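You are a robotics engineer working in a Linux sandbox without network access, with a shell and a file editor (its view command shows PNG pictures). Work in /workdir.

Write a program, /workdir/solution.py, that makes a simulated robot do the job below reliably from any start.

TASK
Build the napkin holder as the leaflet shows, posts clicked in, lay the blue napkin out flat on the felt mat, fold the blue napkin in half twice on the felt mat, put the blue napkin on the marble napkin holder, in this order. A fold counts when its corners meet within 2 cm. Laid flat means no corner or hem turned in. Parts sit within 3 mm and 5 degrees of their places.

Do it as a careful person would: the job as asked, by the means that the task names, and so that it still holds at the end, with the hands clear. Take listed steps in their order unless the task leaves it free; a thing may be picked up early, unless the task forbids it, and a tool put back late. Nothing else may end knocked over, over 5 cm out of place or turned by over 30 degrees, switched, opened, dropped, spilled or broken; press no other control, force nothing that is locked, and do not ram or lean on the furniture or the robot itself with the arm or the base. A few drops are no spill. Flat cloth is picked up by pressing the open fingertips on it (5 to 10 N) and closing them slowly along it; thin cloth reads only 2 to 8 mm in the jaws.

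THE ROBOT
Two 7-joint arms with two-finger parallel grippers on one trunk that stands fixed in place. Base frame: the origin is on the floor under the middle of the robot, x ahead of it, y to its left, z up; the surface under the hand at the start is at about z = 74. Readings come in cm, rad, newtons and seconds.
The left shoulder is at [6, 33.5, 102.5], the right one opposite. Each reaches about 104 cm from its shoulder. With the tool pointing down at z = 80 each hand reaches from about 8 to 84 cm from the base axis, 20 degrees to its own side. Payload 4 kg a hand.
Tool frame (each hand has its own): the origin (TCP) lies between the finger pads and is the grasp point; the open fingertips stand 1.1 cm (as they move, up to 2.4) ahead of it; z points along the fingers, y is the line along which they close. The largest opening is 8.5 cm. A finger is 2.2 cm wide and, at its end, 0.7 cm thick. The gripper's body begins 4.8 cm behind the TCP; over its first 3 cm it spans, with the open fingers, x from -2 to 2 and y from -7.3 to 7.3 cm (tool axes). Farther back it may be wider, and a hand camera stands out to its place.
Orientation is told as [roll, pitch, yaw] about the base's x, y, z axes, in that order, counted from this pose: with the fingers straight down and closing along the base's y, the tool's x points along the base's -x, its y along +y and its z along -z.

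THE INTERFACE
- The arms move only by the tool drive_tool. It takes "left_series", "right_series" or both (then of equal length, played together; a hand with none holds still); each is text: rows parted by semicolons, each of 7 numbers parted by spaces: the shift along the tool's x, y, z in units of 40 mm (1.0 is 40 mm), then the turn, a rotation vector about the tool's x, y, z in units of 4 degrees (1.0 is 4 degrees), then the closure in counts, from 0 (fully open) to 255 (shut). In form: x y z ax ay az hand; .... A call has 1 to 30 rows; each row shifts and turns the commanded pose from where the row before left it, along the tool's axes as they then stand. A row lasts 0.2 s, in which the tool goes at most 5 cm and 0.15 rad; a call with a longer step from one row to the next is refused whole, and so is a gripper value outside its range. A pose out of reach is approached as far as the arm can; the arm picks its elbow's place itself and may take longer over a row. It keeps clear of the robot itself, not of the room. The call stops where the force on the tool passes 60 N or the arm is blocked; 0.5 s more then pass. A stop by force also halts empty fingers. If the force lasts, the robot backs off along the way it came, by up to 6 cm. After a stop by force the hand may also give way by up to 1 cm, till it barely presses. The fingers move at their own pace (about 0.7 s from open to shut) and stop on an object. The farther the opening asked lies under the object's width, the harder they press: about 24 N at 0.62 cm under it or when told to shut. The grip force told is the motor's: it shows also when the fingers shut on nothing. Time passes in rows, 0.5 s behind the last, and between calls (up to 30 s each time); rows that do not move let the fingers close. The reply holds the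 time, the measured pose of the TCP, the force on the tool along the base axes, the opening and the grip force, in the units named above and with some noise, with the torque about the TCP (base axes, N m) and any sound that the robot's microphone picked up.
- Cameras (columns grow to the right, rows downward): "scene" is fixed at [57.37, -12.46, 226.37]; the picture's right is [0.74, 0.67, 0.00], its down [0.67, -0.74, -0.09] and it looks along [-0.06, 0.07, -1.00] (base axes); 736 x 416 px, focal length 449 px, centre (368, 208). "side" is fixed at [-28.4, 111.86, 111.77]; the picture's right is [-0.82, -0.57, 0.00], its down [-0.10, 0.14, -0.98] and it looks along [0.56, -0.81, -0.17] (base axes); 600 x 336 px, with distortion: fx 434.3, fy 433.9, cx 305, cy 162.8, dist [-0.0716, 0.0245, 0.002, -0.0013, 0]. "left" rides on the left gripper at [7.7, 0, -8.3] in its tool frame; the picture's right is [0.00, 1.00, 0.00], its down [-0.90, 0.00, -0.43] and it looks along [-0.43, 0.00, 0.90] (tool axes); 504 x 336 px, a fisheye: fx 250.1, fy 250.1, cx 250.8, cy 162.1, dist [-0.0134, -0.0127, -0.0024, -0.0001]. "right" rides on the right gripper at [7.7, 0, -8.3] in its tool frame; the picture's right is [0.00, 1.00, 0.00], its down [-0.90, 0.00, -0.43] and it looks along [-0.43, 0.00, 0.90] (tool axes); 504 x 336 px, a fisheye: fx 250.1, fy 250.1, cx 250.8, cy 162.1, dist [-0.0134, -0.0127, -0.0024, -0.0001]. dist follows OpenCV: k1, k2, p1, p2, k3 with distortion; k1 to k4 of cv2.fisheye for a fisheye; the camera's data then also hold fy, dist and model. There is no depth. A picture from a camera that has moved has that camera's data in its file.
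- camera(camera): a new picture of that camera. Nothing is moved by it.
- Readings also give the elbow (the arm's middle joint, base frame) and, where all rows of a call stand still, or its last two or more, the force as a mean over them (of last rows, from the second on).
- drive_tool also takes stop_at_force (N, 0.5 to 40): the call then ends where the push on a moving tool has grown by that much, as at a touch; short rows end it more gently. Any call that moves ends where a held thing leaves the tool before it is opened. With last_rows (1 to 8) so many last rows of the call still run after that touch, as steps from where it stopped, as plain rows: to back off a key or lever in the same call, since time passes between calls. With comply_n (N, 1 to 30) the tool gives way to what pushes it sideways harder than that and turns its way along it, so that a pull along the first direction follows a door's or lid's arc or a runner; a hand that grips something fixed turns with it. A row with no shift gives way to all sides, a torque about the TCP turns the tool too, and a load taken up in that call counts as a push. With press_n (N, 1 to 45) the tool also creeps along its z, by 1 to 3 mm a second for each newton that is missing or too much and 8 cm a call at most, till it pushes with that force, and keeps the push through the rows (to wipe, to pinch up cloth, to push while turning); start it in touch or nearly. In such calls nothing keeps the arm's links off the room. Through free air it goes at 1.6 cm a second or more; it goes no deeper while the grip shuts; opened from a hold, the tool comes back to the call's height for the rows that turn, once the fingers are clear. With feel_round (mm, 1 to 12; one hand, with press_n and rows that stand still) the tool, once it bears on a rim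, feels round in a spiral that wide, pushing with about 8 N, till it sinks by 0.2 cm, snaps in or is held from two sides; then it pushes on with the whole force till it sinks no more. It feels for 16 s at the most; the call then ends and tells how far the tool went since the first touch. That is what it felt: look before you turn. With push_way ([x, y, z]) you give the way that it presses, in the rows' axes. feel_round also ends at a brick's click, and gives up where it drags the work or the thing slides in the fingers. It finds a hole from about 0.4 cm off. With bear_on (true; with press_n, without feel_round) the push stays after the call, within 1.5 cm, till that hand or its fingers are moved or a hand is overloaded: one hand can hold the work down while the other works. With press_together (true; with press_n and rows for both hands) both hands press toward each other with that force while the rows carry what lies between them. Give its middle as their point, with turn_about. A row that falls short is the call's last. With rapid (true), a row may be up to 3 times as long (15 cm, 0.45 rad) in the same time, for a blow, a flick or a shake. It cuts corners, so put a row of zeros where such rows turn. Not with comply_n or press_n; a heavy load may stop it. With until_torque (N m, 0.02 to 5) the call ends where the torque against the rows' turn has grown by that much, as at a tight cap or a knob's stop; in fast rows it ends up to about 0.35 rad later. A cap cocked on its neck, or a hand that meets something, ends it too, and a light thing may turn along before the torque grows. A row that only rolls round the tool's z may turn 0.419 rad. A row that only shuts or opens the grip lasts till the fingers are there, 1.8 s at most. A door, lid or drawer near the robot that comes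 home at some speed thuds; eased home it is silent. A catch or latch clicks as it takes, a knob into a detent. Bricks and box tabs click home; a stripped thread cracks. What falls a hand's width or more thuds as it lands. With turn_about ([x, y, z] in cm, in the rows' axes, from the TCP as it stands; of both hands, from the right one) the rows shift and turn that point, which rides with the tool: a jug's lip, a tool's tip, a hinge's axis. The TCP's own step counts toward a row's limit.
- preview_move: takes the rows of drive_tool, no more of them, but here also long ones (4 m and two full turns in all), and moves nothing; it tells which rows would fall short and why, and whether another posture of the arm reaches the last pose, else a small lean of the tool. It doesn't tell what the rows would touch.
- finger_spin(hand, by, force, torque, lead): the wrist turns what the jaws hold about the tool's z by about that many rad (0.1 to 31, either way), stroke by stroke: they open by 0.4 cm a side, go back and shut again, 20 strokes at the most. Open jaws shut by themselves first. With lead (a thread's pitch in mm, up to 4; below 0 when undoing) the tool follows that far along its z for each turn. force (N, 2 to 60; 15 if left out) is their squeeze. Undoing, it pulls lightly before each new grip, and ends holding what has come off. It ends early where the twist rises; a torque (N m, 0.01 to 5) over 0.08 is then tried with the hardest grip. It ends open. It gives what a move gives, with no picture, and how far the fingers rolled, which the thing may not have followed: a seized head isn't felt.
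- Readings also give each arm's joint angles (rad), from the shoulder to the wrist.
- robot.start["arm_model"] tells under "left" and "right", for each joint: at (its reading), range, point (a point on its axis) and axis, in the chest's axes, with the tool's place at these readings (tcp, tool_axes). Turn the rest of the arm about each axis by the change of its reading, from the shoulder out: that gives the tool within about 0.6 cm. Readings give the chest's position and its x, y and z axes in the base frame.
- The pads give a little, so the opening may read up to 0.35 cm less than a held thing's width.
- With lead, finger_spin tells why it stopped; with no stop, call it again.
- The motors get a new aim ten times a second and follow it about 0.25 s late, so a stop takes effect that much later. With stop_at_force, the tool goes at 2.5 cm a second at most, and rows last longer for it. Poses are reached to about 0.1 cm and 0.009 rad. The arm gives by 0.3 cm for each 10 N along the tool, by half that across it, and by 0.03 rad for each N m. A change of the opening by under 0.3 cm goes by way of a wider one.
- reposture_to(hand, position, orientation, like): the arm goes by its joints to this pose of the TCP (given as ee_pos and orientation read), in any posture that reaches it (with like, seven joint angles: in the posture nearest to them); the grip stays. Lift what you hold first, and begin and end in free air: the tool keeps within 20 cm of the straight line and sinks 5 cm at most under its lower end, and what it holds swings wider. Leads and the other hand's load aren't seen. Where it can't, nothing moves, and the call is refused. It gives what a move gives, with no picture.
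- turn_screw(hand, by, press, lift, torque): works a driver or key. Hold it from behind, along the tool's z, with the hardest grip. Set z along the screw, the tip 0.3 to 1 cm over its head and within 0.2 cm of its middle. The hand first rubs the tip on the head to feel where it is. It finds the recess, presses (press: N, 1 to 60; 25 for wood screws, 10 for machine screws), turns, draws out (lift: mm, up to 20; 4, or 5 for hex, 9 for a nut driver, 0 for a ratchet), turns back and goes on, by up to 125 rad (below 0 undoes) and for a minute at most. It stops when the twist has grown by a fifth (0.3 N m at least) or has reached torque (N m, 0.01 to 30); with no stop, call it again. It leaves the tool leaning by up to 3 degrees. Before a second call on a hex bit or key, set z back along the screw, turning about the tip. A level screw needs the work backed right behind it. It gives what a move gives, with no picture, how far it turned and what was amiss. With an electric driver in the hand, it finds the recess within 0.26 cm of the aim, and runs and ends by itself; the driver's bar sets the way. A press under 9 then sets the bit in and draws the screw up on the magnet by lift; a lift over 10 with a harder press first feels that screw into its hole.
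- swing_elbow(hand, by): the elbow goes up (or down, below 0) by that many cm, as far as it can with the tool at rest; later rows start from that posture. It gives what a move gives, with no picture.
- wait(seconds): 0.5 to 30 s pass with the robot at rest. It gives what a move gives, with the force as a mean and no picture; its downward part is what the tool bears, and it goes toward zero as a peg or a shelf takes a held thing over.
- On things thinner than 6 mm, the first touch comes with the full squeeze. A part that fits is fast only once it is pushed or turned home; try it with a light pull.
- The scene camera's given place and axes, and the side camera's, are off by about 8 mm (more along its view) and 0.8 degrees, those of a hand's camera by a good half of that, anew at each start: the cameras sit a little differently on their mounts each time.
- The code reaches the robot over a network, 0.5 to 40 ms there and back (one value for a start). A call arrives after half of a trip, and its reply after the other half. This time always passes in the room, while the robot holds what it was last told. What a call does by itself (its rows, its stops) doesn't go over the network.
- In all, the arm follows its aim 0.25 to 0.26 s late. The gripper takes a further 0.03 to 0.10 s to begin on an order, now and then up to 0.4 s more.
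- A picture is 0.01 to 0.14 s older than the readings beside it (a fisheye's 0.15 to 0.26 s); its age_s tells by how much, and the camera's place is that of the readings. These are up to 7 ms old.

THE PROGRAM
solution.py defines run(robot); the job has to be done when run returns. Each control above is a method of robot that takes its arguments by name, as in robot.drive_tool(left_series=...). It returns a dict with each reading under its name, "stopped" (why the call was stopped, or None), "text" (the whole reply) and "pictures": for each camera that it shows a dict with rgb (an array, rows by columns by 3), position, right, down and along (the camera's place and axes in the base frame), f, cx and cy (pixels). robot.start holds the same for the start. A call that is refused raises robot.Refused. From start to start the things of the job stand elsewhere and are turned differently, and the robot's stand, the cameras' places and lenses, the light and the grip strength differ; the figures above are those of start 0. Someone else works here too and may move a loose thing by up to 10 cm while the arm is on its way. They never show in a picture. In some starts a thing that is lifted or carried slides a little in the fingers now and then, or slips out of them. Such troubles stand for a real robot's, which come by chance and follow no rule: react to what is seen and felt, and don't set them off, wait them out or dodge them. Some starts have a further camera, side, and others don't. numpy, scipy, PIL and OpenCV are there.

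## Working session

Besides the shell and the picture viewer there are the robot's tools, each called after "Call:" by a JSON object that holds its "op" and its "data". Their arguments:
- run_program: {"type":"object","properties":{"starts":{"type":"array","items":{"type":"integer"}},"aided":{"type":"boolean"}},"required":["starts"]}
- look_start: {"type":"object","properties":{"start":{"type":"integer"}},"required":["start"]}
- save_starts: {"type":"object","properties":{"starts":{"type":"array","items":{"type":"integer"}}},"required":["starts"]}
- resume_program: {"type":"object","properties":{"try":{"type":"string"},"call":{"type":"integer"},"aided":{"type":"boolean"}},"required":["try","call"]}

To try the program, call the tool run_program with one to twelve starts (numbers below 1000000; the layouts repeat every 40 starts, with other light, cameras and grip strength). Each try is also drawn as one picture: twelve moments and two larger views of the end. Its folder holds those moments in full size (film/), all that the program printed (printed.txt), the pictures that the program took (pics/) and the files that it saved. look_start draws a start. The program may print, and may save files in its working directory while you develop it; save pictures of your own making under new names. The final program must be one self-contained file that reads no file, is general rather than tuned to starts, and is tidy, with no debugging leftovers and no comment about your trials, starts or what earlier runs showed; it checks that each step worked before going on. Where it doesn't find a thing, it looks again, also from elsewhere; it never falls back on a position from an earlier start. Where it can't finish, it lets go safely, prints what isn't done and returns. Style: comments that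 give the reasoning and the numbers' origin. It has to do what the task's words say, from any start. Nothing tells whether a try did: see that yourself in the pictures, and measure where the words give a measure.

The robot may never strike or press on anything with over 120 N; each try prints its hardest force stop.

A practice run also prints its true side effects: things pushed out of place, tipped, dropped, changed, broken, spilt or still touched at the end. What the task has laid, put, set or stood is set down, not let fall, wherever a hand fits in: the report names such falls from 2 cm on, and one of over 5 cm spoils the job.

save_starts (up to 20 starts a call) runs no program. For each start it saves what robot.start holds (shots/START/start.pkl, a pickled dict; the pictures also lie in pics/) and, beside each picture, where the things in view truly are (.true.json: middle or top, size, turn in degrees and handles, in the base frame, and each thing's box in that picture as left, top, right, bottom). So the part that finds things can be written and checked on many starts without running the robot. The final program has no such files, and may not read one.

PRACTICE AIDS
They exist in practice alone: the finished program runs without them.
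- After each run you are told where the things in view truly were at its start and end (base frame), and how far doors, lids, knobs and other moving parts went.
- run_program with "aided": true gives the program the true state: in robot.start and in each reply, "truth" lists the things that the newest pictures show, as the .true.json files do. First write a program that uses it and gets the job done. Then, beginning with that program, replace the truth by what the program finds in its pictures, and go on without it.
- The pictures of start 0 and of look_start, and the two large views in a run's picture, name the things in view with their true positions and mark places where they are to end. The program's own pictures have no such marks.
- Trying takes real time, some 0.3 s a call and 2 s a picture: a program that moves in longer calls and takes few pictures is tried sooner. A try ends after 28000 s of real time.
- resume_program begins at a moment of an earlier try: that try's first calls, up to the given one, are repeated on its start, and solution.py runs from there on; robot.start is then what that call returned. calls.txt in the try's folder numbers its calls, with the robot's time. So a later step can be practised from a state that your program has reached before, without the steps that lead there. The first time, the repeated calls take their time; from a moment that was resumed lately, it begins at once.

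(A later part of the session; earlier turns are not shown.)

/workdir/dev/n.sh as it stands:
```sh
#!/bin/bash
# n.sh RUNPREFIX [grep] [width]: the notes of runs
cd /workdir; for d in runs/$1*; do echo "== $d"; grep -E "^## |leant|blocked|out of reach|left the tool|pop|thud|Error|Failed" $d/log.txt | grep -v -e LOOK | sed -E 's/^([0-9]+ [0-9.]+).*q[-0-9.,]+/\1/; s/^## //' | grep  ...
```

```bash
cd /workdir; dev/n.sh 043 'OUTL|CORN|PINC|LAY|READY|BUILT|CAL|leant|blocked|reach|left the|thud|Error|Failed|REFUSED|False' 330 | sed -E 's/\[\(\[.*\)\] T/ T/'
```

```text
== runs/043_start0
CAL right [0.51, 0.04, -0.09] [0.06, -0.25, -0.44] 1.38
BUILT 193
CAL left [-0.28, -0.01, 0.26] [-0.64, -0.17, -0.48] 1.71
READY 206
OUTLINE 0.19 [51.63, 40.09]  T[[44.2, 41.0, 74.7], [50.4, 28.2, 74.6], [50.4, 40.1, 80.2], [48.5, 51.8, 74.1]] 0.2
CORNER left ([48.5, 51.7], -43, 99)
PINCHED [0.19]
OUTLINE 0.44 [48.47, 20.1]  T[[52.6, 13.7, 74.6], [47.7, -1.5, 74.7], [57.2, 24.8, 74.3], [50.7, 48.3, 76.0]] 0.45
CORNER right ([47.7, -1.5], 85, 96)
232 301.7 stopped in row 3 (right hand): the held thing left the tool
PINCHED [0.02]
OUTLINE 0.43 [48.61, 20.83]  T[[52.6, 13.8, 74.6], [48.0, -1.8, 74.7], [57.2, 24.8, 74.2], [49.6, 48.1, 74.1]] 0.44
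CORNER left ([49.4, 47.9], -79, 61)
CORNER right ([37.9, 11.8], 14, 132)
PINCHED [0.17, 0.45]
LAY 1.00 33.40
OUTLINE 0.57 [42.57, 3.87]  T[[45.0, -8.6, 74.7], [45.4, -11.7, 74.6], [61.6, 9.6, 74.7], [29.8, 23.4, 74.3]] 0.58
CORNER left ([61.3, 9.6], -163, 92)
PINCHED [0.18]
OUTLINE 0.42 [50.03, 18.95]  T[[52.9, -1.7, 74.6], [50.6, 18.3, 74.7], [50.5, 48.0, 76.5], [52.1, 18.4, 74.6]] 0.44
CORNER right ([54.1, -2.3], 101, 85)
PINCHED [0.2]
OUTLINE 0.47 [56.43, 10.7]  T[[64.9, -14.6, 74.6], [39.9, 10.9, 74.6], [66.2, 35.9, 74.9], [40.5, 10.1, 74.6]] 0.49
CORNER left ([40.1, 10.9], -2, 95)
PINCHED [0.15]
LAY 1 32.18
313 461.1 the right upper arm leant on something, up to 20 N / stops so far: 1 / stopped in row 6 (right hand): the arm was blocked
314 462.0 the right upper arm leant on something, up to 12 N / stops so far: 1
315 464.3 the right upper arm leant on something, up to 9 N / stops so far: 1
316 465.3 the right upper arm leant on something, up to 10 N / stops so far: 1
OUTLINE 0.92 [48.03, 5.6]  T[[29.5, -12.3, 73.9], [65.2, -12.0, 75.8], [65.3, 24.4, 75.0], [30.2, 22.8, 72.7]] 0.96
== runs/043_start20
CAL right [0.63, 0.34, -0.85] [-0.01, 0.02, 0.36] 1.19
depth 0.42 False
depth 0.57 False
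BUILT 220
222 280.3 left hand out of reach, approached as far as the arm can: row 15 (row 15: joint 4 at its end (1 is at the shoulder); short by 3.7 cm and 0.07 rad)
231 290.8 left hand out of reach, approached as far as the arm can: row 8 (row 8: joint 4 at its end (1 is at the shoulder); short by 0.4 cm and 0.052 rad)
CAL left [0.22, 0.18, -0.17] [-0.35, -0.07, 0.25] 1.00
READY 233
OUTLINE 0.17 [60.89, 21.5]  T[[53.0, 22.3, 74.3], [60.8, 10.5, 74.1], [57.9, 20.0, 80.4], [58.7, 32.2, 74.1]] 0.17
CORNER left ([65.6, 32.3], -135, 101)
PINCHED [0.22]
OUTLINE 0.45 [59.56, 11.5]  T[[50.1, 6.4, 74.6], [73.2, -4.4, 74.9], [52.1, 19.7, 74.0], [52.5, 27.3, 74.2]] 0.44
CORNER left ([73.1, -4.3], 135, 91)
PINCHED [0.2]
OUTLINE 0.42 [54.69, 7.92]  T[[58.1, 5.2, 74.6], [55.6, 32.8, 75.0], [59.1, -1.4, 74.6], [54.7, -10.2, 74.6]] 0.42
CORNER left ([49.3, -11.3], 58, 96)
PINCHED [0.19]
OUTLINE 0.27 [58.08, 11.15]  T[[53.9, 5.4, 75.5], [66.0, -6.4, 74.8], [59.4, -2.4, 75.4], [54.2, 29.7, 74.1]] 0.28
OUTLINE 0.28 [58.02, 11.36]  T[[53.9, 5.4, 75.5], [66.0, -6.4, 74.9], [59.4, -2.5, 75.4], [53.9, 29.7, 74.1]] 0.29
CORNER left ([56.7, 32.0], -109, 92)
PINCHED [0.28]
OUTLINE 0.40 [57.36, 9.65]  T[[54.5, 11.9, 74.0], [60.9, -11.3, 74.7], [57.0, -1.5, 74.7], [55.4, 30.3, 74.1]] 0.4
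CORNER left ([60.7, -11.1], 96, 89)
PINCHED [0.01]
OUTLINE 0.40 [57.46, 10.05]  T[[54.5, 11.9, 74.1], [61.6, -11.2, 74.8], [56.6, -1.4, 74.6], [53.5, 30.7, 74.1]] 0.41
CORNER left ([57.6, 33.5], -115, 95)
PINCHED [0.24]
OUTLINE 0.29 [59.33, 11.63]  T[[53.6, 7.2, 74.5], [64.5, -7.1, 74.6], [57.4, 0.0, 75.3], [56.5, 28.5, 74.2]] 0.3
CORNER left ([64.0, -7.4], 85, 66)
PINCHED [0.19]
OUTLINE 0.41 [56.27, 8.66]  T[[55.7, 5.3, 74.7], [56.7, 31.0, 75.1], [58.6, -2.4, 74.5], [57.7, -11.6, 75.5]] 0.4
CORNER left ([57.6, -11.6], 101, 99)
PINCHED [0.21]
OUTLINE 0.38 [55.7, 7.13]  T[[56.1, 3.0, 75.3], [55.7, -6.6, 74.6], [64.1, -1.7, 77.8], [56.2, 30.2, 74.1]] 0.38
OUTLINE 0.38 [55.7, 7.07]  T[[56.1, 2.9, 75.2], [55.7, -6.6, 74.6], [64.1, -1.7, 77.8], [56.1, 29.8, 74.1]] 0.38
CORNER left ([57.6, 30.5], -104, 64)
PINCHED [0.25]
OUTLINE 0.37 [55.69, 7.19]  T[[52.2, 0.0, 75.8], [49.2, -9.0, 75.1], [60.5, 7.0, 74.5], [56.6, 31.0, 74.7]] 0.36
CORNER left ([54.7, -10.7], 102, 127)
PINCHED [0.11]
414 684.4 stopped in row 15 (left hand): the held thing left the tool
OUTLINE 0.38 [55.43, 4.73]  T[[52.4, -3.0, 75.0], [54.9, -14.9, 74.7], [60.2, 6.2, 74.5], [53.1, 28.2, 74.5]] 0.38
CORNER left ([54.6, 28.3], -80, 65)
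PINCHED [0.18]
OUTLINE 0.43 [56.16, 7.15]  T[[50.4, 0.8, 75.9], [53.7, -13.4, 75.0], [57.3, 6.8, 74.6], [56.9, 33.2, 76.4]] 0.41
CORNER right ([53.6, -13.2], 87, 93)
PINCHED [0.0]
OUTLINE 0.41 [56.16, 7.1]  T[[50.3, 0.8, 76.1], [53.6, -13.5, 74.6], [57.3, 6.8, 74.6], [55.9, 33.1, 74.5]] 0.42
CORNER left ([57.1, 32.9], -95, 45)
PINCHED [0.22]
OUTLINE 0.46 [55.87, 6.76]  T[[57.9, -0.2, 76.1], [54.5, -14.2, 75.6], [56.5, 5.7, 74.6], [56.6, 32.6, 76.3]] 0.44
CORNER right ([54.4, -14.1], 88, 88)
PINCHED [0.12]
OUTLINE 0.44 [66.99, -3.41]  T[[50.4, -1.2, 75.3], [72.4, -25.4, 75.4], [53.1, 0.5, 74.6], [74.7, 19.2, 74.3]] 0.44
CORNER left ([50.5, -1.3], -12, 93)
PINCHED [0.19]
LAY 1 32.50
495 848.3 stopped in row 8 (right hand): the held thing left the tool
OUTLINE 0.26 [72.6, -5.66]  T[[67.5, 9.7, 77.4], [67.3, -10.1, 75.4], [74.3, -22.9, 75.6], [74.0, 9.3, 74.5]] 0.27
CORNER left ([74.3, -23.0], 106, 100)
PINCHED [0.18]
OUTLINE 0.29 [55.27, 6.99]  T[[51.8, -10.6, 74.6], [61.8, 1.1, 74.6], [55.1, 30.7, 74.9], [53.9, -0.1, 79.0]] 0.3
CORNER left ([51.6, -10.5], 108, 77)
PINCHED [0.24]
OUTLINE 0.31 [56.63, 4.85]  T[[56.7, 33.0, 75.6], [59.0, 5.7, 74.6], [51.5, -15.4, 74.6], [46.6, 0.2, 74.6]] 0.33
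CORNER right ([51.2, -14.9], 48, 60)
PINCHED [0.23]
OUTLINE 0.35 [66.28, -3.4]  T[[75.4, 20.0, 74.3], [53.5, -5.8, 74.6], [75.3, -28.5, 76.0], [52.2, -6.2, 75.4]] 0.37
CORNER left ([52.3, -6.3], 7, 97)
PINCHED [0.16]
LAY 1 28.83
OUTLINE 0.77 [57.41, -8.98]  T[[71.7, 9.0, 74.6], [70.7, -23.7, 75.4], [38.7, -25.1, 74.1], [40.1, 7.1, 74.6]] 0.77
CORNER left None
OUTLINE 0.77 [57.41, -8.97]  T[[71.7, 9.0, 74.6], [70.7, -23.7, 75.4], [38.7, -25.1, 74.1], [40.1, 7.1, 74.6]] 0.77
CORNER left None
OUTLINE 0.77 [57.4, -9.0]  T[[71.7, 9.0, 74.6], [70.7, -23.7, 75.4], [38.7, -25.1, 74.1], [40.1, 7.1, 74.6]] 0.77
CORNER left None
OUTLINE 0.77 [57.41, -8.99]  T[[71.7, 9.0, 74.6], [70.7, -23.7, 75.4], [38.7, -25.1, 74.1], [40.1, 7.1, 74.6]] 0.77
CORNER left None
OUTLINE 0.77 [57.41, -9.01]  T[[71.7, 9.0, 74.6], [70.7, -23.7, 75.4], [38.7, -25.1, 74.1], [40.1, 7.1, 74.6]] 0.77
CORNER left None
OUTLINE 0.77 [57.43, -8.96]  T[[71.7, 9.0, 74.6], [70.7, -23.7, 75.4], [38.7, -25.1, 74.1], [40.1, 7.1, 74.6]] 0.77
    raise Failed("the napkin does not lie flat")
<run_path>.Failed: the napkin does not lie flat
== runs/043_start3
CAL right [0.19, -0.17, -0.05] [-0.2, 0.29, -0.51] 1.33
BUILT 200
CAL left [0.37, -0.07, -0.88] [-0.06, 0.03, -0.23] 1.22
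READY 213
OUTLINE 0.17 [44.22, 40.37]  T[[38.2, 38.1, 74.5], [45.7, 27.9, 74.2], [41.2, 33.4, 80.0], [39.7, 52.3, 74.1]] 0.17
CORNER left ([49.2, 50.5], -143, 113)
PINCHED [0.24]
OUTLINE 0.29 [51.84, 28.77]  T[[46.0, 16.1, 74.6], [50.1, 9.6, 74.6], [46.0, 33.5, 74.1], [43.2, 44.2, 74.1]] 0.3
CORNER left ([50.2, 9.8], 91, 97)
PINCHED [0.21]
OUTLINE 0.38 [49.93, 22.22]  T[[46.2, 13.8, 74.7], [52.7, 45.4, 74.1], [51.0, 17.7, 76.1], [56.9, 4.2, 74.9]] 0.38
CORNER left ([49.6, 3.3], 69, 112)
PINCHED [0.24]
OUTLINE 0.38 [53.62, 26.78]  T[[50.6, 18.2, 74.6], [61.7, 9.3, 75.8], [43.7, 24.8, 74.1], [46.4, 44.2, 74.1]] 0.36
OUTLINE 0.38 [53.65, 27.24]  T[[50.6, 18.2, 74.6], [61.7, 9.3, 75.8], [43.7, 24.8, 74.1], [47.1, 46.6, 74.5]] 0.38
CORNER left ([54.0, 48.3], -115, 100)
PINCHED [0.26]
OUTLINE 0.37 [52.75, 25.84]  T[[49.1, 16.3, 74.6], [65.1, 11.3, 77.4], [42.1, 22.3, 74.6], [47.1, 43.1, 74.1]] 0.37
CORNER left ([65.5, 10.6], 132, 62)
PINCHED [0.23]
OUTLINE 0.34 [46.6, 25.06]  T[[54.9, 15.9, 75.0], [50.1, 46.9, 78.2], [48.8, 16.3, 76.0], [47.5, 6.6, 74.6]] 0.34
CORNER left ([47.5, 6.9], 107, 93)
PINCHED [0.01]
OUTLINE 0.35 [46.41, 24.83]  T[[55.2, 16.0, 75.2], [51.9, 46.4, 76.4], [48.7, 16.1, 75.9], [47.9, 6.4, 74.6]] 0.35
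CORNER left ([50.8, 47.4], -112, 44)
PINCHED [0.2]
OUTLINE 0.40 [47.66, 24.69]  T[[55.3, 26.8, 74.1], [50.2, 46.8, 78.7], [52.0, 17.2, 74.6], [43.4, 2.7, 74.6]] 0.4
CORNER right ([43.1, 2.9], 113, 88)
PINCHED [0.19]
OUTLINE 0.46 [53.49, 12.07]  T[[44.5, 8.7, 74.5], [64.0, 31.1, 74.1], [36.2, 12.9, 74.8], [59.6, -11.7, 75.7]] 0.45
CORNER left ([36.5, 13.0], -5, 92)
PINCHED [0.21]
LAY 1 30.81
370 593.8 left hand out of reach, approached as far as the arm can: row 22 (row 22: joint 4 at its end (1 is at the shoulder); short by 1.0 cm and 0.087 rad)
OUTLINE 0.60 [48.86, 5.64]  T[[52.2, -14.7, 75.3], [63.7, 16.7, 76.6], [38.9, 22.7, 76.2], [38.6, -7.4, 76.5]] 0.61
CORNER left ([63.1, 17.8], -154, 110)
CORNER right ([52.2, -14.6], 102, 116)
PINCHED [0.17, 0.23]
LAY -1.00 31.06
OUTLINE 0.83 [48.2, 2.3]  T[[66.4, -15.7, 75.3], [64.1, 14.2, 74.9], [32.5, 20.6, 75.0], [33.4, -15.4, 75.9]] 0.83
CORNER left ([32.6, 20.4], -46, 87)
CORNER right ([33.3, -15.4], 47, 97)
PINCHED [0.2, 0.0]
OUTLINE 0.81 [48.6, 1.81]  T[[66.3, -15.8, 75.0], [63.8, 14.9, 75.2], [32.7, 20.6, 76.1], [32.1, -14.0, 75.9]] 0.83
CORNER left ([63.1, 19.4], -133, 103)
CORNER right ([66.1, -15.5], 140, 86)
PINCHED [0.14, 0.22]
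LAY -1.00 32.51
OUTLINE 0.81 [48.73, 3.07]  T[[65.9, -16.3, 74.7], [63.2, 15.3, 74.6], [34.6, 22.4, 75.2], [33.0, -13.6, 76.0]] 0.83
CORNER left ([34.6, 22.3], -51, 87)
CORNER right ([32.8, -13.7], 43, 95)
PINCHED [0.22, 0.0]
OUTLINE 0.81 [49.05, 2.33]  T[[66.0, -16.3, 74.6], [63.2, 15.4, 74.6], [34.3, 22.1, 76.2], [32.0, -12.5, 75.6]] 0.82
CORNER left ([62.9, 19.9], -134, 96)
CORNER right ([65.8, -15.9], 136, 86)
PINCHED [0.17, 0.19]
LAY -1.00 32.79
OUTLINE 0.84 [50.0, 3.74]  T[[65.5, -16.2, 74.8], [66.5, 16.1, 74.8], [36.6, 24.1, 75.0], [32.9, -12.0, 75.7]] 0.85
CORNER left ([32.9, -12.1], 39, 99)
CORNER right ([65.3, -15.9], 124, 65)
PINCHED [0.01, 0.2]
OUTLINE 0.82 [50.02, 3.57]  T[[66.3, -15.3, 74.7], [66.5, 15.5, 74.8], [35.9, 22.9, 75.0], [33.5, -12.9, 75.4]] 0.83
CORNER left ([36.0, 22.8], -53, 90)
CORNER right ([33.4, -12.9], 41, 100)
PINCHED [0.22, 0.0]
OUTLINE 0.82 [50.36, 2.91]  T[[66.1, -15.6, 74.6], [66.4, 15.6, 74.9], [35.7, 22.7, 76.1], [32.2, -11.9, 75.6]] 0.83
CORNER left ([65.9, 19.5], -135, 101)
CORNER right ([65.4, -15.9], 145, 67)
PINCHED [0.66, 0.32]
LAY -1.00 32.80
559 921.6 stopped in row 3 (left hand): the held thing left the tool
OUTLINE 0.71 [48.74, 5.09]  T[[48.8, -7.1, 76.1], [66.1, 14.6, 74.7], [36.3, 23.2, 75.4], [33.4, -12.4, 75.7]] 0.72
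CORNER left ([66.1, 18.8], -140, 101)
CORNER right ([51.5, -13.6], 117, 123)
PINCHED [0.18, 0.18]
LAY -1.00 32.64
OUTLINE 0.55 [54.04, 2.28]  T[[57.2, -11.1, 75.5], [65.8, 16.3, 74.6], [37.8, 13.2, 75.2], [53.9, -17.0, 75.4]] 0.56
    raise Failed("the napkin does not lie flat")
<run_path>.Failed: the napkin does not lie flat
== runs/043_start6
CAL right [-0.08, 0.35, 0.73] [-0.02, -0.16, -0.23] 1.96
depth 0.29 False
BUILT 200
CAL left [-0.31, 0.09, 1.08] [-0.06, -0.52, -0.07] 1.70
READY 213
OUTLINE 0.18 [51.71, 30.36]  T[[43.2, 29.2, 74.5], [53.3, 18.9, 74.1], [56.5, 37.4, 75.0], [44.7, 38.9, 74.1]] 0.2
CORNER left ([44.9, 38.7], -22, 97)
PINCHED [0.13]
OUTLINE 0.37 [48.71, 12.15]  T[[51.0, 7.7, 74.8], [45.9, -7.9, 74.9], [56.8, 15.0, 74.4], [50.0, 38.2, 75.9]] 0.37
CORNER right ([45.8, -7.7], 70, 94)
PINCHED [0.17]
OUTLINE 0.45 [51.04, 2.11]  T[[34.3, 1.8, 74.6], [56.8, -19.5, 74.7], [35.4, 2.7, 74.6], [62.0, 23.3, 74.5]] 0.46
CORNER left ([34.6, 1.9], -1, 94)
PINCHED [0.21]
LAY 1 31.67
260 356.1 right hand out of reach, approached as far as the arm can: row 26 (row 26: joint 4 at its end (1 is at the shoulder); short by 0.2 cm and 0.07 rad)
261 357.5 right hand out of reach, approached as far as the arm can: row 1 (row 1: joint 4 at its end (1 is at the shoulder); short by 0.5 cm and 0.14 rad)
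OUTLINE 0.43 [38.41, 1.79]  T[[26.4, 13.6, 75.9], [26.7, -17.5, 75.6], [26.9, 13.1, 75.6], [60.1, 12.9, 75.5]] 0.45
CORNER left None
OUTLINE 0.43 [38.42, 1.77]  T[[26.4, 13.6, 75.9], [26.7, -17.5, 75.6], [26.9, 13.1, 75.6], [60.1, 12.9, 75.5]] 0.45
CORNER left None
OUTLINE 0.43 [38.39, 1.77]  T[[26.4, 13.6, 75.9], [26.7, -17.5, 75.6], [26.9, 13.1, 75.6], [60.1, 12.9, 75.5]] 0.45
CORNER left None
OUTLINE 0.43 [38.39, 1.75]  T[[26.4, 13.6, 75.9], [26.7, -17.5, 75.6], [26.9, 13.1, 75.6], [60.1, 12.9, 75.5]] 0.45
CORNER left None
OUTLINE 0.43 [38.38, 1.74]  T[[26.4, 13.6, 75.9], [26.7, -17.5, 75.6], [26.9, 13.1, 75.6], [60.1, 12.9, 75.5]] 0.45
CORNER left None
OUTLINE 0.43 [38.36, 1.75]  T[[26.4, 13.6, 75.9], [26.7, -17.5, 75.6], [26.9, 13.1, 75.6], [60.1, 12.9, 75.5]] 0.45
CORNER left None
OUTLINE 0.43 [38.45, 1.79]  T[[26.4, 13.6, 75.9], [26.7, -17.5, 75.6], [26.9, 13.1, 75.6], [60.1, 12.9, 75.5]] 0.45
CORNER left None
OUTLINE 0.43 [38.37, 1.73]  T[[26.4, 13.6, 75.9], [26.7, -17.5, 75.6], [26.9, 13.1, 75.6], [60.1, 12.9, 75.5]] 0.45
CORNER left None
OUTLINE 0.43 [38.41, 1.76]  T[[26.4, 13.6, 75.9], [26.7, -17.5, 75.6], [26.9, 13.1, 75.6], [60.1, 12.9, 75.5]] 0.45
CORNER left None
OUTLINE 0.43 [38.42, 1.75]  T[[26.4, 13.6, 75.9], [26.7, -17.5, 75.6], [26.9, 13.1, 75.6], [60.1, 12.9, 75.5]] 0.45
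CORNER left None
OUTLINE 0.43 [38.38, 1.76]  T[[26.4, 13.6, 75.9], [26.7, -17.5, 75.6], [26.9, 13.1, 75.6], [60.1, 12.9, 75.5]] 0.45
CORNER left None
OUTLINE 0.43 [38.4, 1.77]  T[[26.4, 13.6, 75.9], [26.7, -17.5, 75.6], [26.9, 13.1, 75.6], [60.1, 12.9, 75.5]] 0.45
    raise Failed("the napkin does not lie flat")
<run_path>.Failed: the napkin does not lie flat
```

```bash
cd /workdir && ls && wc -l src/*.py && cat src/10_head.py src/20_motion.py src/25_cloth_motion.py
```

```text
__pycache__
dev
pics
runs
shots
solution.py
src
start0
tmp
   78 src/10_head.py
  214 src/20_motion.py
   17 src/25_cloth_motion.py
  188 src/30_vision.py
  227 src/35_parts.py
   58 src/37_outline.py
  108 src/40_work.py
  304 src/50_holder.py
  235 src/60_spread.py
 1429 total
"""Build the napkin holder, lay the napkin flat, fold it twice and put it on the holder.

Lengths are in cm and angles in rad, in the robot's base frame, unless a name says otherwise.
"""
import itertools
import math
from collections import namedtuple
from functools import cached_property

import cv2
import numpy as np
from scipy import ndimage
from scipy.optimize import least_squares, minimize
from scipy.spatial.transform import Rotation

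HANDS = ("left", "right")
UP = np.array([0.0, 0.0, 1.0])
DEG = math.pi / 180

TABLE_Z = 74.0
MAT_Z = 74.5


class Failed(Exception):
    """A step cannot be finished."""


def unit(v):
    v = np.asarray(v, float)
    return v / max(np.linalg.norm(v), 1e-9)


def norm(v):
    return float(np.linalg.norm(v))


def wrap(angle, period=2 * math.pi):
    return (angle + period / 2) % period - period / 2


def heading(v):
    return math.atan2(v[1], v[0])


def way(angle):
    return np.array([math.cos(angle), math.sin(angle)])


def left_of(v):
    return np.array([-v[1], v[0]])


def at(xy, z):
    return np.array([xy[0], xy[1], z], float)


def turn(vector):
    return Rotation.from_rotvec(vector).as_matrix()


def turn_between(a, b):
    """The rotation vector, in base axes, that takes orientation a to b."""
    return Rotation.from_matrix(b @ a.T).as_rotvec()


class Frame:
    """A place and a heading on the table."""

    def __init__(self, middle, yaw=0.0):
        self.middle, self.yaw = np.array(middle[:2], float), yaw
        self.ahead, self.left = way(yaw), left_of(way(yaw))

    def place(self, ahead, left):
        return self.middle + self.ahead * ahead + self.left * left

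    def local(self, xy):
        return (np.asarray(xy)[..., :2] - self.middle) @ np.array([self.ahead, self.left]).T


# ---------------------------------------------------------------------------------------------
# Motion
# ---------------------------------------------------------------------------------------------

FINGERS_DOWN = np.diag([-1.0, 1.0, -1.0])
SHOULDER = {"left": np.array([6.0, 33.5, 102.5]), "right": np.array([6.0, -33.5, 102.5])}
UPPER_ARM, FOREARM, HAND_LENGTH = 42.1, 31.5, 31.0  # from the joint points of arm_model
ROW_SHIFT, ROW_TURN = 4.8, 0.145  # a little under what a row may do
GIVE = np.array([0.015, 0.015, 0.03])  # cm for each N along the tool's axes


def tool(side, lean=0.0, toward=None):
    """Tool axes with the fingers down and the camera on the side that has the heading `side`.

    The fingers then lean by `lean` toward the heading `toward`. By default that is the camera's
    side, which keeps the closing line level.
    """
    axes = turn(UP * (side - math.pi)) @ FINGERS_DOWN
    return turn(-at(left_of(way(side if toward is None else toward)), 0) * lean) @ axes


def arm_shape(hand, position, axes):
    """Shoulder-to-wrist distance, wrist bend and wrist twist of the arm with its elbow up.

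    The twist is 0 with the camera opposite the elbow; the last joint ends at +-175 degrees of it.
    """
    line = position - HAND_LENGTH * axes[:, 2] - SHOULDER[hand]
    stretch = norm(line)
    along = line / stretch
    span = min(stretch, UPPER_ARM + FOREARM - 0.1)
    foot = (UPPER_ARM ** 2 - FOREARM ** 2 + span ** 2) / (2 * span)
    elbow = along * foot + unit(UP - along * along[2]) * math.sqrt(max(UPPER_ARM ** 2 - foot ** 2, 0))
    forearm = axes.T @ unit(along * span - elbow)
    return stretch, math.acos(np.clip(forearm[2], -1, 1)), math.atan2(forearm[1], forearm[0])


def strain(hand, position, axes):
    """How far a pose lies outside the range in which the arm moves freely; 0 inside it."""
    stretch, bend, twist = arm_shape(hand, position, axes)
    return (max(0, stretch - 70.0) + max(0, 29.0 - stretch)
            + max(0, bend - 106 * DEG) * 20 + max(0, 20 * DEG - bend) * 20
            + max(0, abs(twist) - 155 * DEG) * 20)


def outward(hand, position):
    return heading(np.asarray(position[:2]) - SHOULDER[hand][:2])


def grip_for(opening):
    """Closure counts for an opening in cm (measured with empty fingers)."""
    return int(round(np.interp(opening, [0.0, 0.4, 1.8, 4.52, 8.5], [255, 240, 200, 120, 0])))


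class Arms:
    """Drives the hands to poses given in the base frame."""

    def __init__(self, robot):
        self.robot = robot
        self.state = robot.start
        self.aim = {hand: self.pose(hand) for hand in HANDS}
        self.grip = {hand: grip_for(self.opening(hand)) if self.opening(hand) > 1.6 else 255 for hand in HANDS}

    def pose(self, hand):
        axes = Rotation.from_euler("xyz", self.state[hand + "_orientation"]).as_matrix() @ FINGERS_DOWN
        return np.array(self.state[hand + "_ee_pos"], float), axes

    def position(self, hand):
        return self.pose(hand)[0]

    def opening(self, hand):
        return self.state[hand + "_opening"]

    def force(self, hand):
        return np.array(self.state[hand + "_ft_force"], float)

    def play(self, paths, **options):
        """Run rows through the poses {hand: [(position, axes, grip), ...]}; True if not stopped."""
        series = {}
        for hand, path in paths.items():
            position, axes = self.aim[hand]
            series[hand] = []
            for new_position, new_axes, grip in path:
                shift = axes.T @ (new_position - position) / 4.0
                spin = axes.T @ turn_between(axes, new_axes) / (4 * DEG)
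                series[hand].append(" ".join("%.4f" % v for v in (*shift, *spin)) + " %d" % grip)
                position, axes = new_position, new_axes
        count = len(next(iter(series.values())))
        for first in range(0, count, 30):
            last = min(first + 30, count)
            self.state = self.robot.drive_tool(
                **{hand + "_series": ";".join(rows[first:last]) for hand, rows in series.items()}, **options)
            for hand, path in paths.items():
                self.aim[hand], self.grip[hand] = path[last - 1][:2], path[last - 1][2]
            # The robot keeps its commanded pose from call to call, but moves it at a stop, while it
            # presses and where a row falls short. The measured pose and the arm's give then tell it.
            moved = self.state["stopped"] or "press_n" in options or "out of reach" in self.state["text"]
            for hand in paths:
                position, axes = self.pose(hand)
                force = axes.T @ self.force(hand)
                if norm(force) > 3:
                    position = position - axes @ (force * GIVE)
                off = norm(position - self.aim[hand][0]) > 0.3 or norm(turn_between(axes, self.aim[hand][1])) > 0.02
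                if moved or (off and norm(force) < 4):
                    self.aim[hand] = (position, axes)
            if self.state["stopped"]:
                return False
        return True

    def line(self, hand, start, goal):
        """A pose as a function of 0..1 on a straight way, and its length, swing and roll.

        The hand rolls the way round that keeps the last joint off its ends.
        """
        (p, a), (q, b) = start, goal
        cross = np.cross(a[:, 2], b[:, 2])
        swing = unit(cross) * math.atan2(norm(cross), a[:, 2] @ b[:, 2])
        rest = (turn(swing) @ a).T @ b
        roll = math.atan2(rest[1, 0], rest[0, 0])

        def pose(s, roll):
            return p + (q - p) * s, turn(swing * s) @ a @ turn(UP * roll * s)

        def wound(roll):
            twist = np.unwrap([arm_shape(hand, *pose(s, roll))[2] for s in np.linspace(0, 1, 17)])
            if start is self.aim[hand]:
                joint = self.state[hand + "_joint angles"][6] * (1 if hand == "right" else -1)
                twist += 2 * math.pi * round((joint - twist[0]) / (2 * math.pi))
            return max(abs(twist[-1]), 175 * DEG) + 0.01 * abs(roll)

        if abs(roll) > 0.1:
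            roll = min(roll, roll - math.copysign(2 * math.pi, roll), key=wound)
        return (lambda s: pose(s, roll)), norm(q - p), norm(swing), abs(roll)

    def move(self, goals, speed=20.0, rest=0, **options):
        """Move straight to {hand: (position, axes[, grip])}; a list of such goals is a way through them.

        None keeps a value. The speed is in cm/s; `rest` rows that stand still are added.
        """
        goals = goals if isinstance(goals, list) else [goals]
        paths = {hand: [] for hand in goals[0]}
        poses = {hand: self.aim[hand] for hand in paths}
        grips = {hand: self.grip[hand] for hand in paths}
        for goal in goals:
            lines, count = {}, 1
            for hand, (position, axes, *grip) in goal.items():
                end = (poses[hand][0] if position is None else np.array(position, float),
                       poses[hand][1] if axes is None else axes)
                lines[hand], length, swing, roll = self.line(hand, poses[hand], end)
                rows = max(length / min(speed * 0.2, ROW_SHIFT), math.hypot(swing, roll) / ROW_TURN)
                count = max(count, math.ceil(rows - 1e-6))
                poses[hand], grips[hand] = end, grip[0] if grip else grips[hand]
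            for hand, pose in lines.items():
                paths[hand] += [(*pose(k / count), grips[hand]) for k in range(1, count + 1)]
        return self.play({hand: path + path[-1:] * rest for hand, path in paths.items()}, **options)

    def go(self, hand, position=None, axes=None, grip=None, **options):
        return self.move({hand: (position, axes) if grip is None else (position, axes, grip)}, **options)

    def shift(self, hand, by, **options):
        return self.go(hand, self.aim[hand][0] + by, **options)

    def settle(self, hand, position, axes, speed=10.0):
        """Go to a pose and take out most of the 1 mm and half degree that the joints' play leaves."""
        if not self.go(hand, position, axes, speed=speed):
            return False
        for _ in range(3):
            now, now_axes = self.pose(hand)
            error, twist = position - now, turn_between(now_axes, axes)
            if norm(error[:2]) < 0.07 and abs(error[2]) < 0.15 and norm(twist) < 0.005:
                break
            aim, aim_axes = self.aim[hand]
            self.go(hand, aim + 0.6 * error, turn(0.6 * twist) @ aim_axes)
        return True

    def tool_pose(self, hand, angles):
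        """Forward kinematics from the arm model in the start readings."""
        model = self.robot.start["arm_model"][hand]
        position, axes = np.array(model["tcp"], float), np.array(model["tool_axes"], float).T
        for k in reversed(range(7)):
            swing, point = turn(unit(model["axis"][k]) * (angles[k] - model["at"][k])), np.array(model["point"][k])
            position, axes = point + swing @ (position - point), swing @ axes
        return position + self.state["chest position"], axes

    def straighten(self, hand, swivel):
        """Set the arm's third joint, which swings the elbow, while the tool stays where it is.

        Rows leave that joint nearly as it is, so the posture then holds for the moves that follow.
        """
        angles = np.array(self.state[hand + "_joint angles"], float)
        if abs(angles[2] - swivel) < 0.15:
            return
        position, axes = self.pose(hand)

        def miss(q, third):
            p, a = self.tool_pose(hand, q)
            return np.r_[p - position, 30 * turn_between(a, axes), 30 * (q[2] - third)]

        for third in np.linspace(angles[2], swivel, 5)[1:]:
            angles = least_squares(miss, angles, args=(third,)).x
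        try:
            self.state = self.robot.reposture_to(
                hand=hand, position=self.state[hand + "_ee_pos"], orientation=self.state[hand + "_orientation"],
                like=[float(wrap(q)) for q in angles])
        except self.robot.Refused:
            self.state = self.robot.swing_elbow(hand=hand, by=20)
        self.aim[hand] = self.pose(hand)

    def heard(self, sound):
        return any(line.startswith("heard") and sound in line for line in self.state["text"].split("\n"))

    def wait(self, seconds):
        self.state = self.robot.wait(seconds=seconds)



def easy(hand, position, side, least=0.0):
    """Tool axes for `side`, leaning away from the shoulder as little as the arm's range allows."""
    options = [tool(side, lean, outward(hand, position)) for lean in np.arange(least, 91 * DEG, 5 * DEG)]
    return min(options, key=lambda axes: strain(hand, position - 2.45 * axes[:, 2], axes))


def level(hand, position, side):
    """The same with the closing line kept level, as both fingertips must bear on flat cloth."""
    options = [tool(side, lean * DEG) for lean in sorted(range(-35, 36, 5), key=abs)]
    return min(options, key=lambda axes: strain(hand, position - 2.45 * axes[:, 2], axes))


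def tips(position, axes, *grip):
    """The goal that puts the shut fingertips at a position."""
    return (position - 2.45 * axes[:, 2], axes, *grip)
```

```bash
cd /workdir && cat src/37_outline.py src/40_work.py
```

```text
# ---------------------------------------------------------------------------------------------
# Finding the napkin
# ---------------------------------------------------------------------------------------------

EDGE = 36.6  # the napkin's edge, measured lying flat
Corner = namedtuple("Corner", "xy inward angle")


class Outline:
    """The napkin's outline as seen from straight above."""

    def __init__(self, grid, mask):
        self.grid, self.mask = grid, mask
        self.cells = grid.place(np.argwhere(mask))
        self.middle = self.cells.mean(0)
        self.share = len(self.cells) * grid.step ** 2 / EDGE ** 2  # of the flat napkin's area
        rim = max(cv2.findContours(mask.astype(np.uint8), cv2.RETR_EXTERNAL, cv2.CHAIN_APPROX_NONE)[0], key=len)
        rim = ndimage.gaussian_filter1d(grid.place(rim[:, 0, ::-1]), 1.5, axis=0, mode="wrap")
        run = np.r_[0, np.cumsum(np.linalg.norm(np.diff(rim, axis=0), axis=1))]
        self.rim = np.stack([np.interp(np.arange(0, run[-1], 0.1), run, rim[:, k]) for k in (0, 1)], axis=1)

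    def covers(self, xy):
        return self.grid.sample(self.mask, np.atleast_2d(xy)) > 0.5

    @cached_property
    def corners(self):
        """Where the rim turns outward sharply, judged over 4 cm to either side."""
        before, after = (np.roll(self.rim, k, axis=0) - self.rim for k in (40, -40))
        before, after = (v / np.maximum(np.linalg.norm(v, axis=1, keepdims=True), 1e-9) for v in (before, after))
        angle = np.arccos(np.clip((before * after).sum(1), -1, 1))
        inward = before + after
        inward /= np.maximum(np.linalg.norm(inward, axis=1, keepdims=True), 1e-9)
        angle[~self.covers(self.rim + inward * 1.2)] = math.pi
        sharpest = (angle == ndimage.minimum_filter1d(angle, 61, mode="wrap")) & (angle < 135 * DEG)
        return [Corner(self.rim[k], inward[k], angle[k]) for k in np.flatnonzero(sharpest)]

    def tip(self, direction):
        """The corner that stands out farthest in a direction."""
        end = self.rim[np.argmax(self.rim @ direction)]
        near = [corner for corner in self.corners if norm(corner.xy - end) < 3]
        if near:
            return min(near, key=lambda corner: norm(corner.xy - end))
        return Corner(end, unit(self.cells[np.linalg.norm(self.cells - end, axis=1) < 5].mean(0) - end), 150 * DEG)


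def find_napkin(views, near, half, z):
    """The outline of the largest blue patch on the level z, or None."""
    grid = Grid(near, half, 0.15 if np.max(half) > 15 else 0.08)
    flats = [view.flatten(view.blue, grid, z) for view in views]
    least = np.min([np.where(known, flat, 9) for flat, known in flats], axis=0)
    blue = grid.blur(np.where(least > 8, 0, np.clip(least, 0, 1)), 0.12) > 0.5
    labels, count = ndimage.label(ndimage.binary_opening(blue, iterations=1))
    if count == 0:
        return None
    mask = ndimage.binary_fill_holes(labels == 1 + np.argmax(np.bincount(labels.ravel())[1:]))
    return Outline(grid, mask) if mask.sum() * grid.step ** 2 > 6 else None


# ---------------------------------------------------------------------------------------------
# Looking
# ---------------------------------------------------------------------------------------------

SIDE = {"left": 1, "right": -1}
PARKED = {"left": np.array([38.0, 44.0, 106.0]), "right": np.array([32.0, -36.0, 102.0])}
SIGHT = unit([-0.27, 0.0, 0.96])  # in the tool's axes: the middle of what the fingers leave free


class Bench:
    """The arms and their cameras, and what is known of the table."""

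    def __init__(self, robot):
        self.robot, self.arms = robot, Arms(robot)
        self.mount = {hand: np.zeros(6) for hand in HANDS}
        self.balance = {hand: np.ones(3) for hand in HANDS}
        self.mat = self.holder = None

    def look(self, hand):
        """A picture with the arm at rest; it is up to 0.26 s old and the arm as much behind its aim."""
        self.arms.wait(0.5)
        note('LOOK', sys._getframe(1).f_code.co_name.replace('look_at', sys._getframe(2).f_code.co_name), self.robot.n + 1)  # DEV
        picture = self.robot.camera(camera=hand)["pictures"][hand]
        return View(picture, self.arms.pose(hand), self.arms.opening(hand), self.mount[hand], self.balance[hand])

    def trouble(self, hand, position, axes):
        """The arm's strain, plus how far its wrist would come into the strip before the wall."""
        wrist = position - HAND_LENGTH * axes[:, 2]
        limit = self.mat.middle[1] - 46 if self.mat else -40
        return strain(hand, position, axes) + 3 * max(0, limit - wrist[1])

    def look_at(self, hand, point, z, side, lean=0.0, grip=None):
        """Look at a point with the TCP at the height z, leaning more where the arm's range asks for it."""
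        poses = []
        for extra in (0, 10, -10, 20, -20, 30):
            axes = tool(side, lean + extra * DEG)
            camera, sight = axes @ CAMERA_IN_TOOL, axes @ SIGHT
            poses.append((at(point - camera - sight * (point[2] - z - camera[2]) / sight[2], z), axes))
        self.arms.go(hand, *min(poses, key=lambda pose: self.trouble(hand, *pose)), grip)
        return self.look(hand)

    def rise(self, hand, z):
        position = self.arms.aim[hand][0]
        if position[2] < z - 0.1:
            self.arms.go(hand, at(position, z), speed=15)

    def park(self, hand):
        self.rise(hand, 92)
        self.arms.go(hand, PARKED[hand], tool(0), 0)

    def get_ready(self):
        """Bring both arms into the elbow-up posture that the moves are planned for."""
        arms = self.arms
        homes = {"left": np.array([45.0, 24.0, 106.0]), "right": np.array([45.0, -14.0, 106.0])}
        arms.move({hand: (home, turn(UP * (outward(hand, home) - outward(hand, arms.position(hand))))
                          @ arms.pose(hand)[1], 0) for hand, home in homes.items()})
        arms.move({hand: (home, tool(0, 20 * DEG)) for hand, home in homes.items()})
        arms.straighten("right", 0.25)  # keeps that elbow off the wall
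        arms.straighten("left", 0.0)
        self.park("left")

    def survey(self):
        """Find the mat, true the right camera on it, and find the mat again and the marble base."""
        for x, y, z in ((54, -5, 114), (60, -15, 112), (48, 5, 112), (54, -5, 100)):
            view = self.look_at("right", at((x, y), MAT_Z), z, 0, 10 * DEG)
            self.mat = find_mat(view.rebalanced(felt_balance([view], (x, y))))
            if self.mat:
                break
        else:
            raise Failed("the felt mat was not found")
        self.true_camera("right")
        view = self.look_at("right", at(self.mat.place(3, 0), MAT_Z), 117, self.mat.yaw, 20 * DEG)
        self.mat = find_mat(view) or self.mat
        note('MAT', self.mat.middle, self.mat.yaw / DEG, truth('felt mat', 'top'))  # DEV
        self.find_base()

    def true_camera(self, hand):
        for shift in ((0, 0), (-5, 4), (-5, -4)):
            middle = at(self.mat.place(*shift), MAT_Z)
            views = [self.look_at(hand, middle, z, -SIDE[hand] * side * DEG, lean * DEG)
                     for side, z, lean in ((-60, 96, 0), (0, 86, 20), (70, 86, 0), (140, 92, 10))]
            self.balance[hand] = felt_balance(views, middle)
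            self.mount[hand], misfit = calibrate([view.rebalanced(self.balance[hand]) for view in views], middle)
            note('CAL', hand, self.mount[hand][:3], self.mount[hand][3:] / DEG, misfit * 100)  # DEV
            self.robot.keep[hand] = (self.mount[hand], self.balance[hand])  # DEV
            if misfit < 0.04:
                return

    def find_base(self):
        """Look for the marble base where it was last seen, then beside the mat."""
        places = [self.holder.middle] if self.holder else []
        places += [self.mat.place(0, -33), self.mat.place(-8, -40), self.mat.place(6, -25), self.mat.place(0, 0)]
        self.rise("right", 92)
        for place in places:
            holder = find_holder(self.look_at("right", at(place, MARBLE_Z), 104, 0, 10 * DEG))
            if holder:
                self.holder = holder
                note('HOLDER', holder.middle, holder.yaw / DEG, truth('marble napkin holder', 'top'))  # DEV
                return
        raise Failed("the marble base was not found")

    def floor(self, xy):
        """The height of what a thing at this place lies on."""
        if np.all(np.abs(self.holder.local(xy)) < MARBLE_HALF):
            return MARBLE_Z
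        return MAT_Z if np.all(np.abs(self.mat.local(xy)) < MAT_HALF) else TABLE_Z
```

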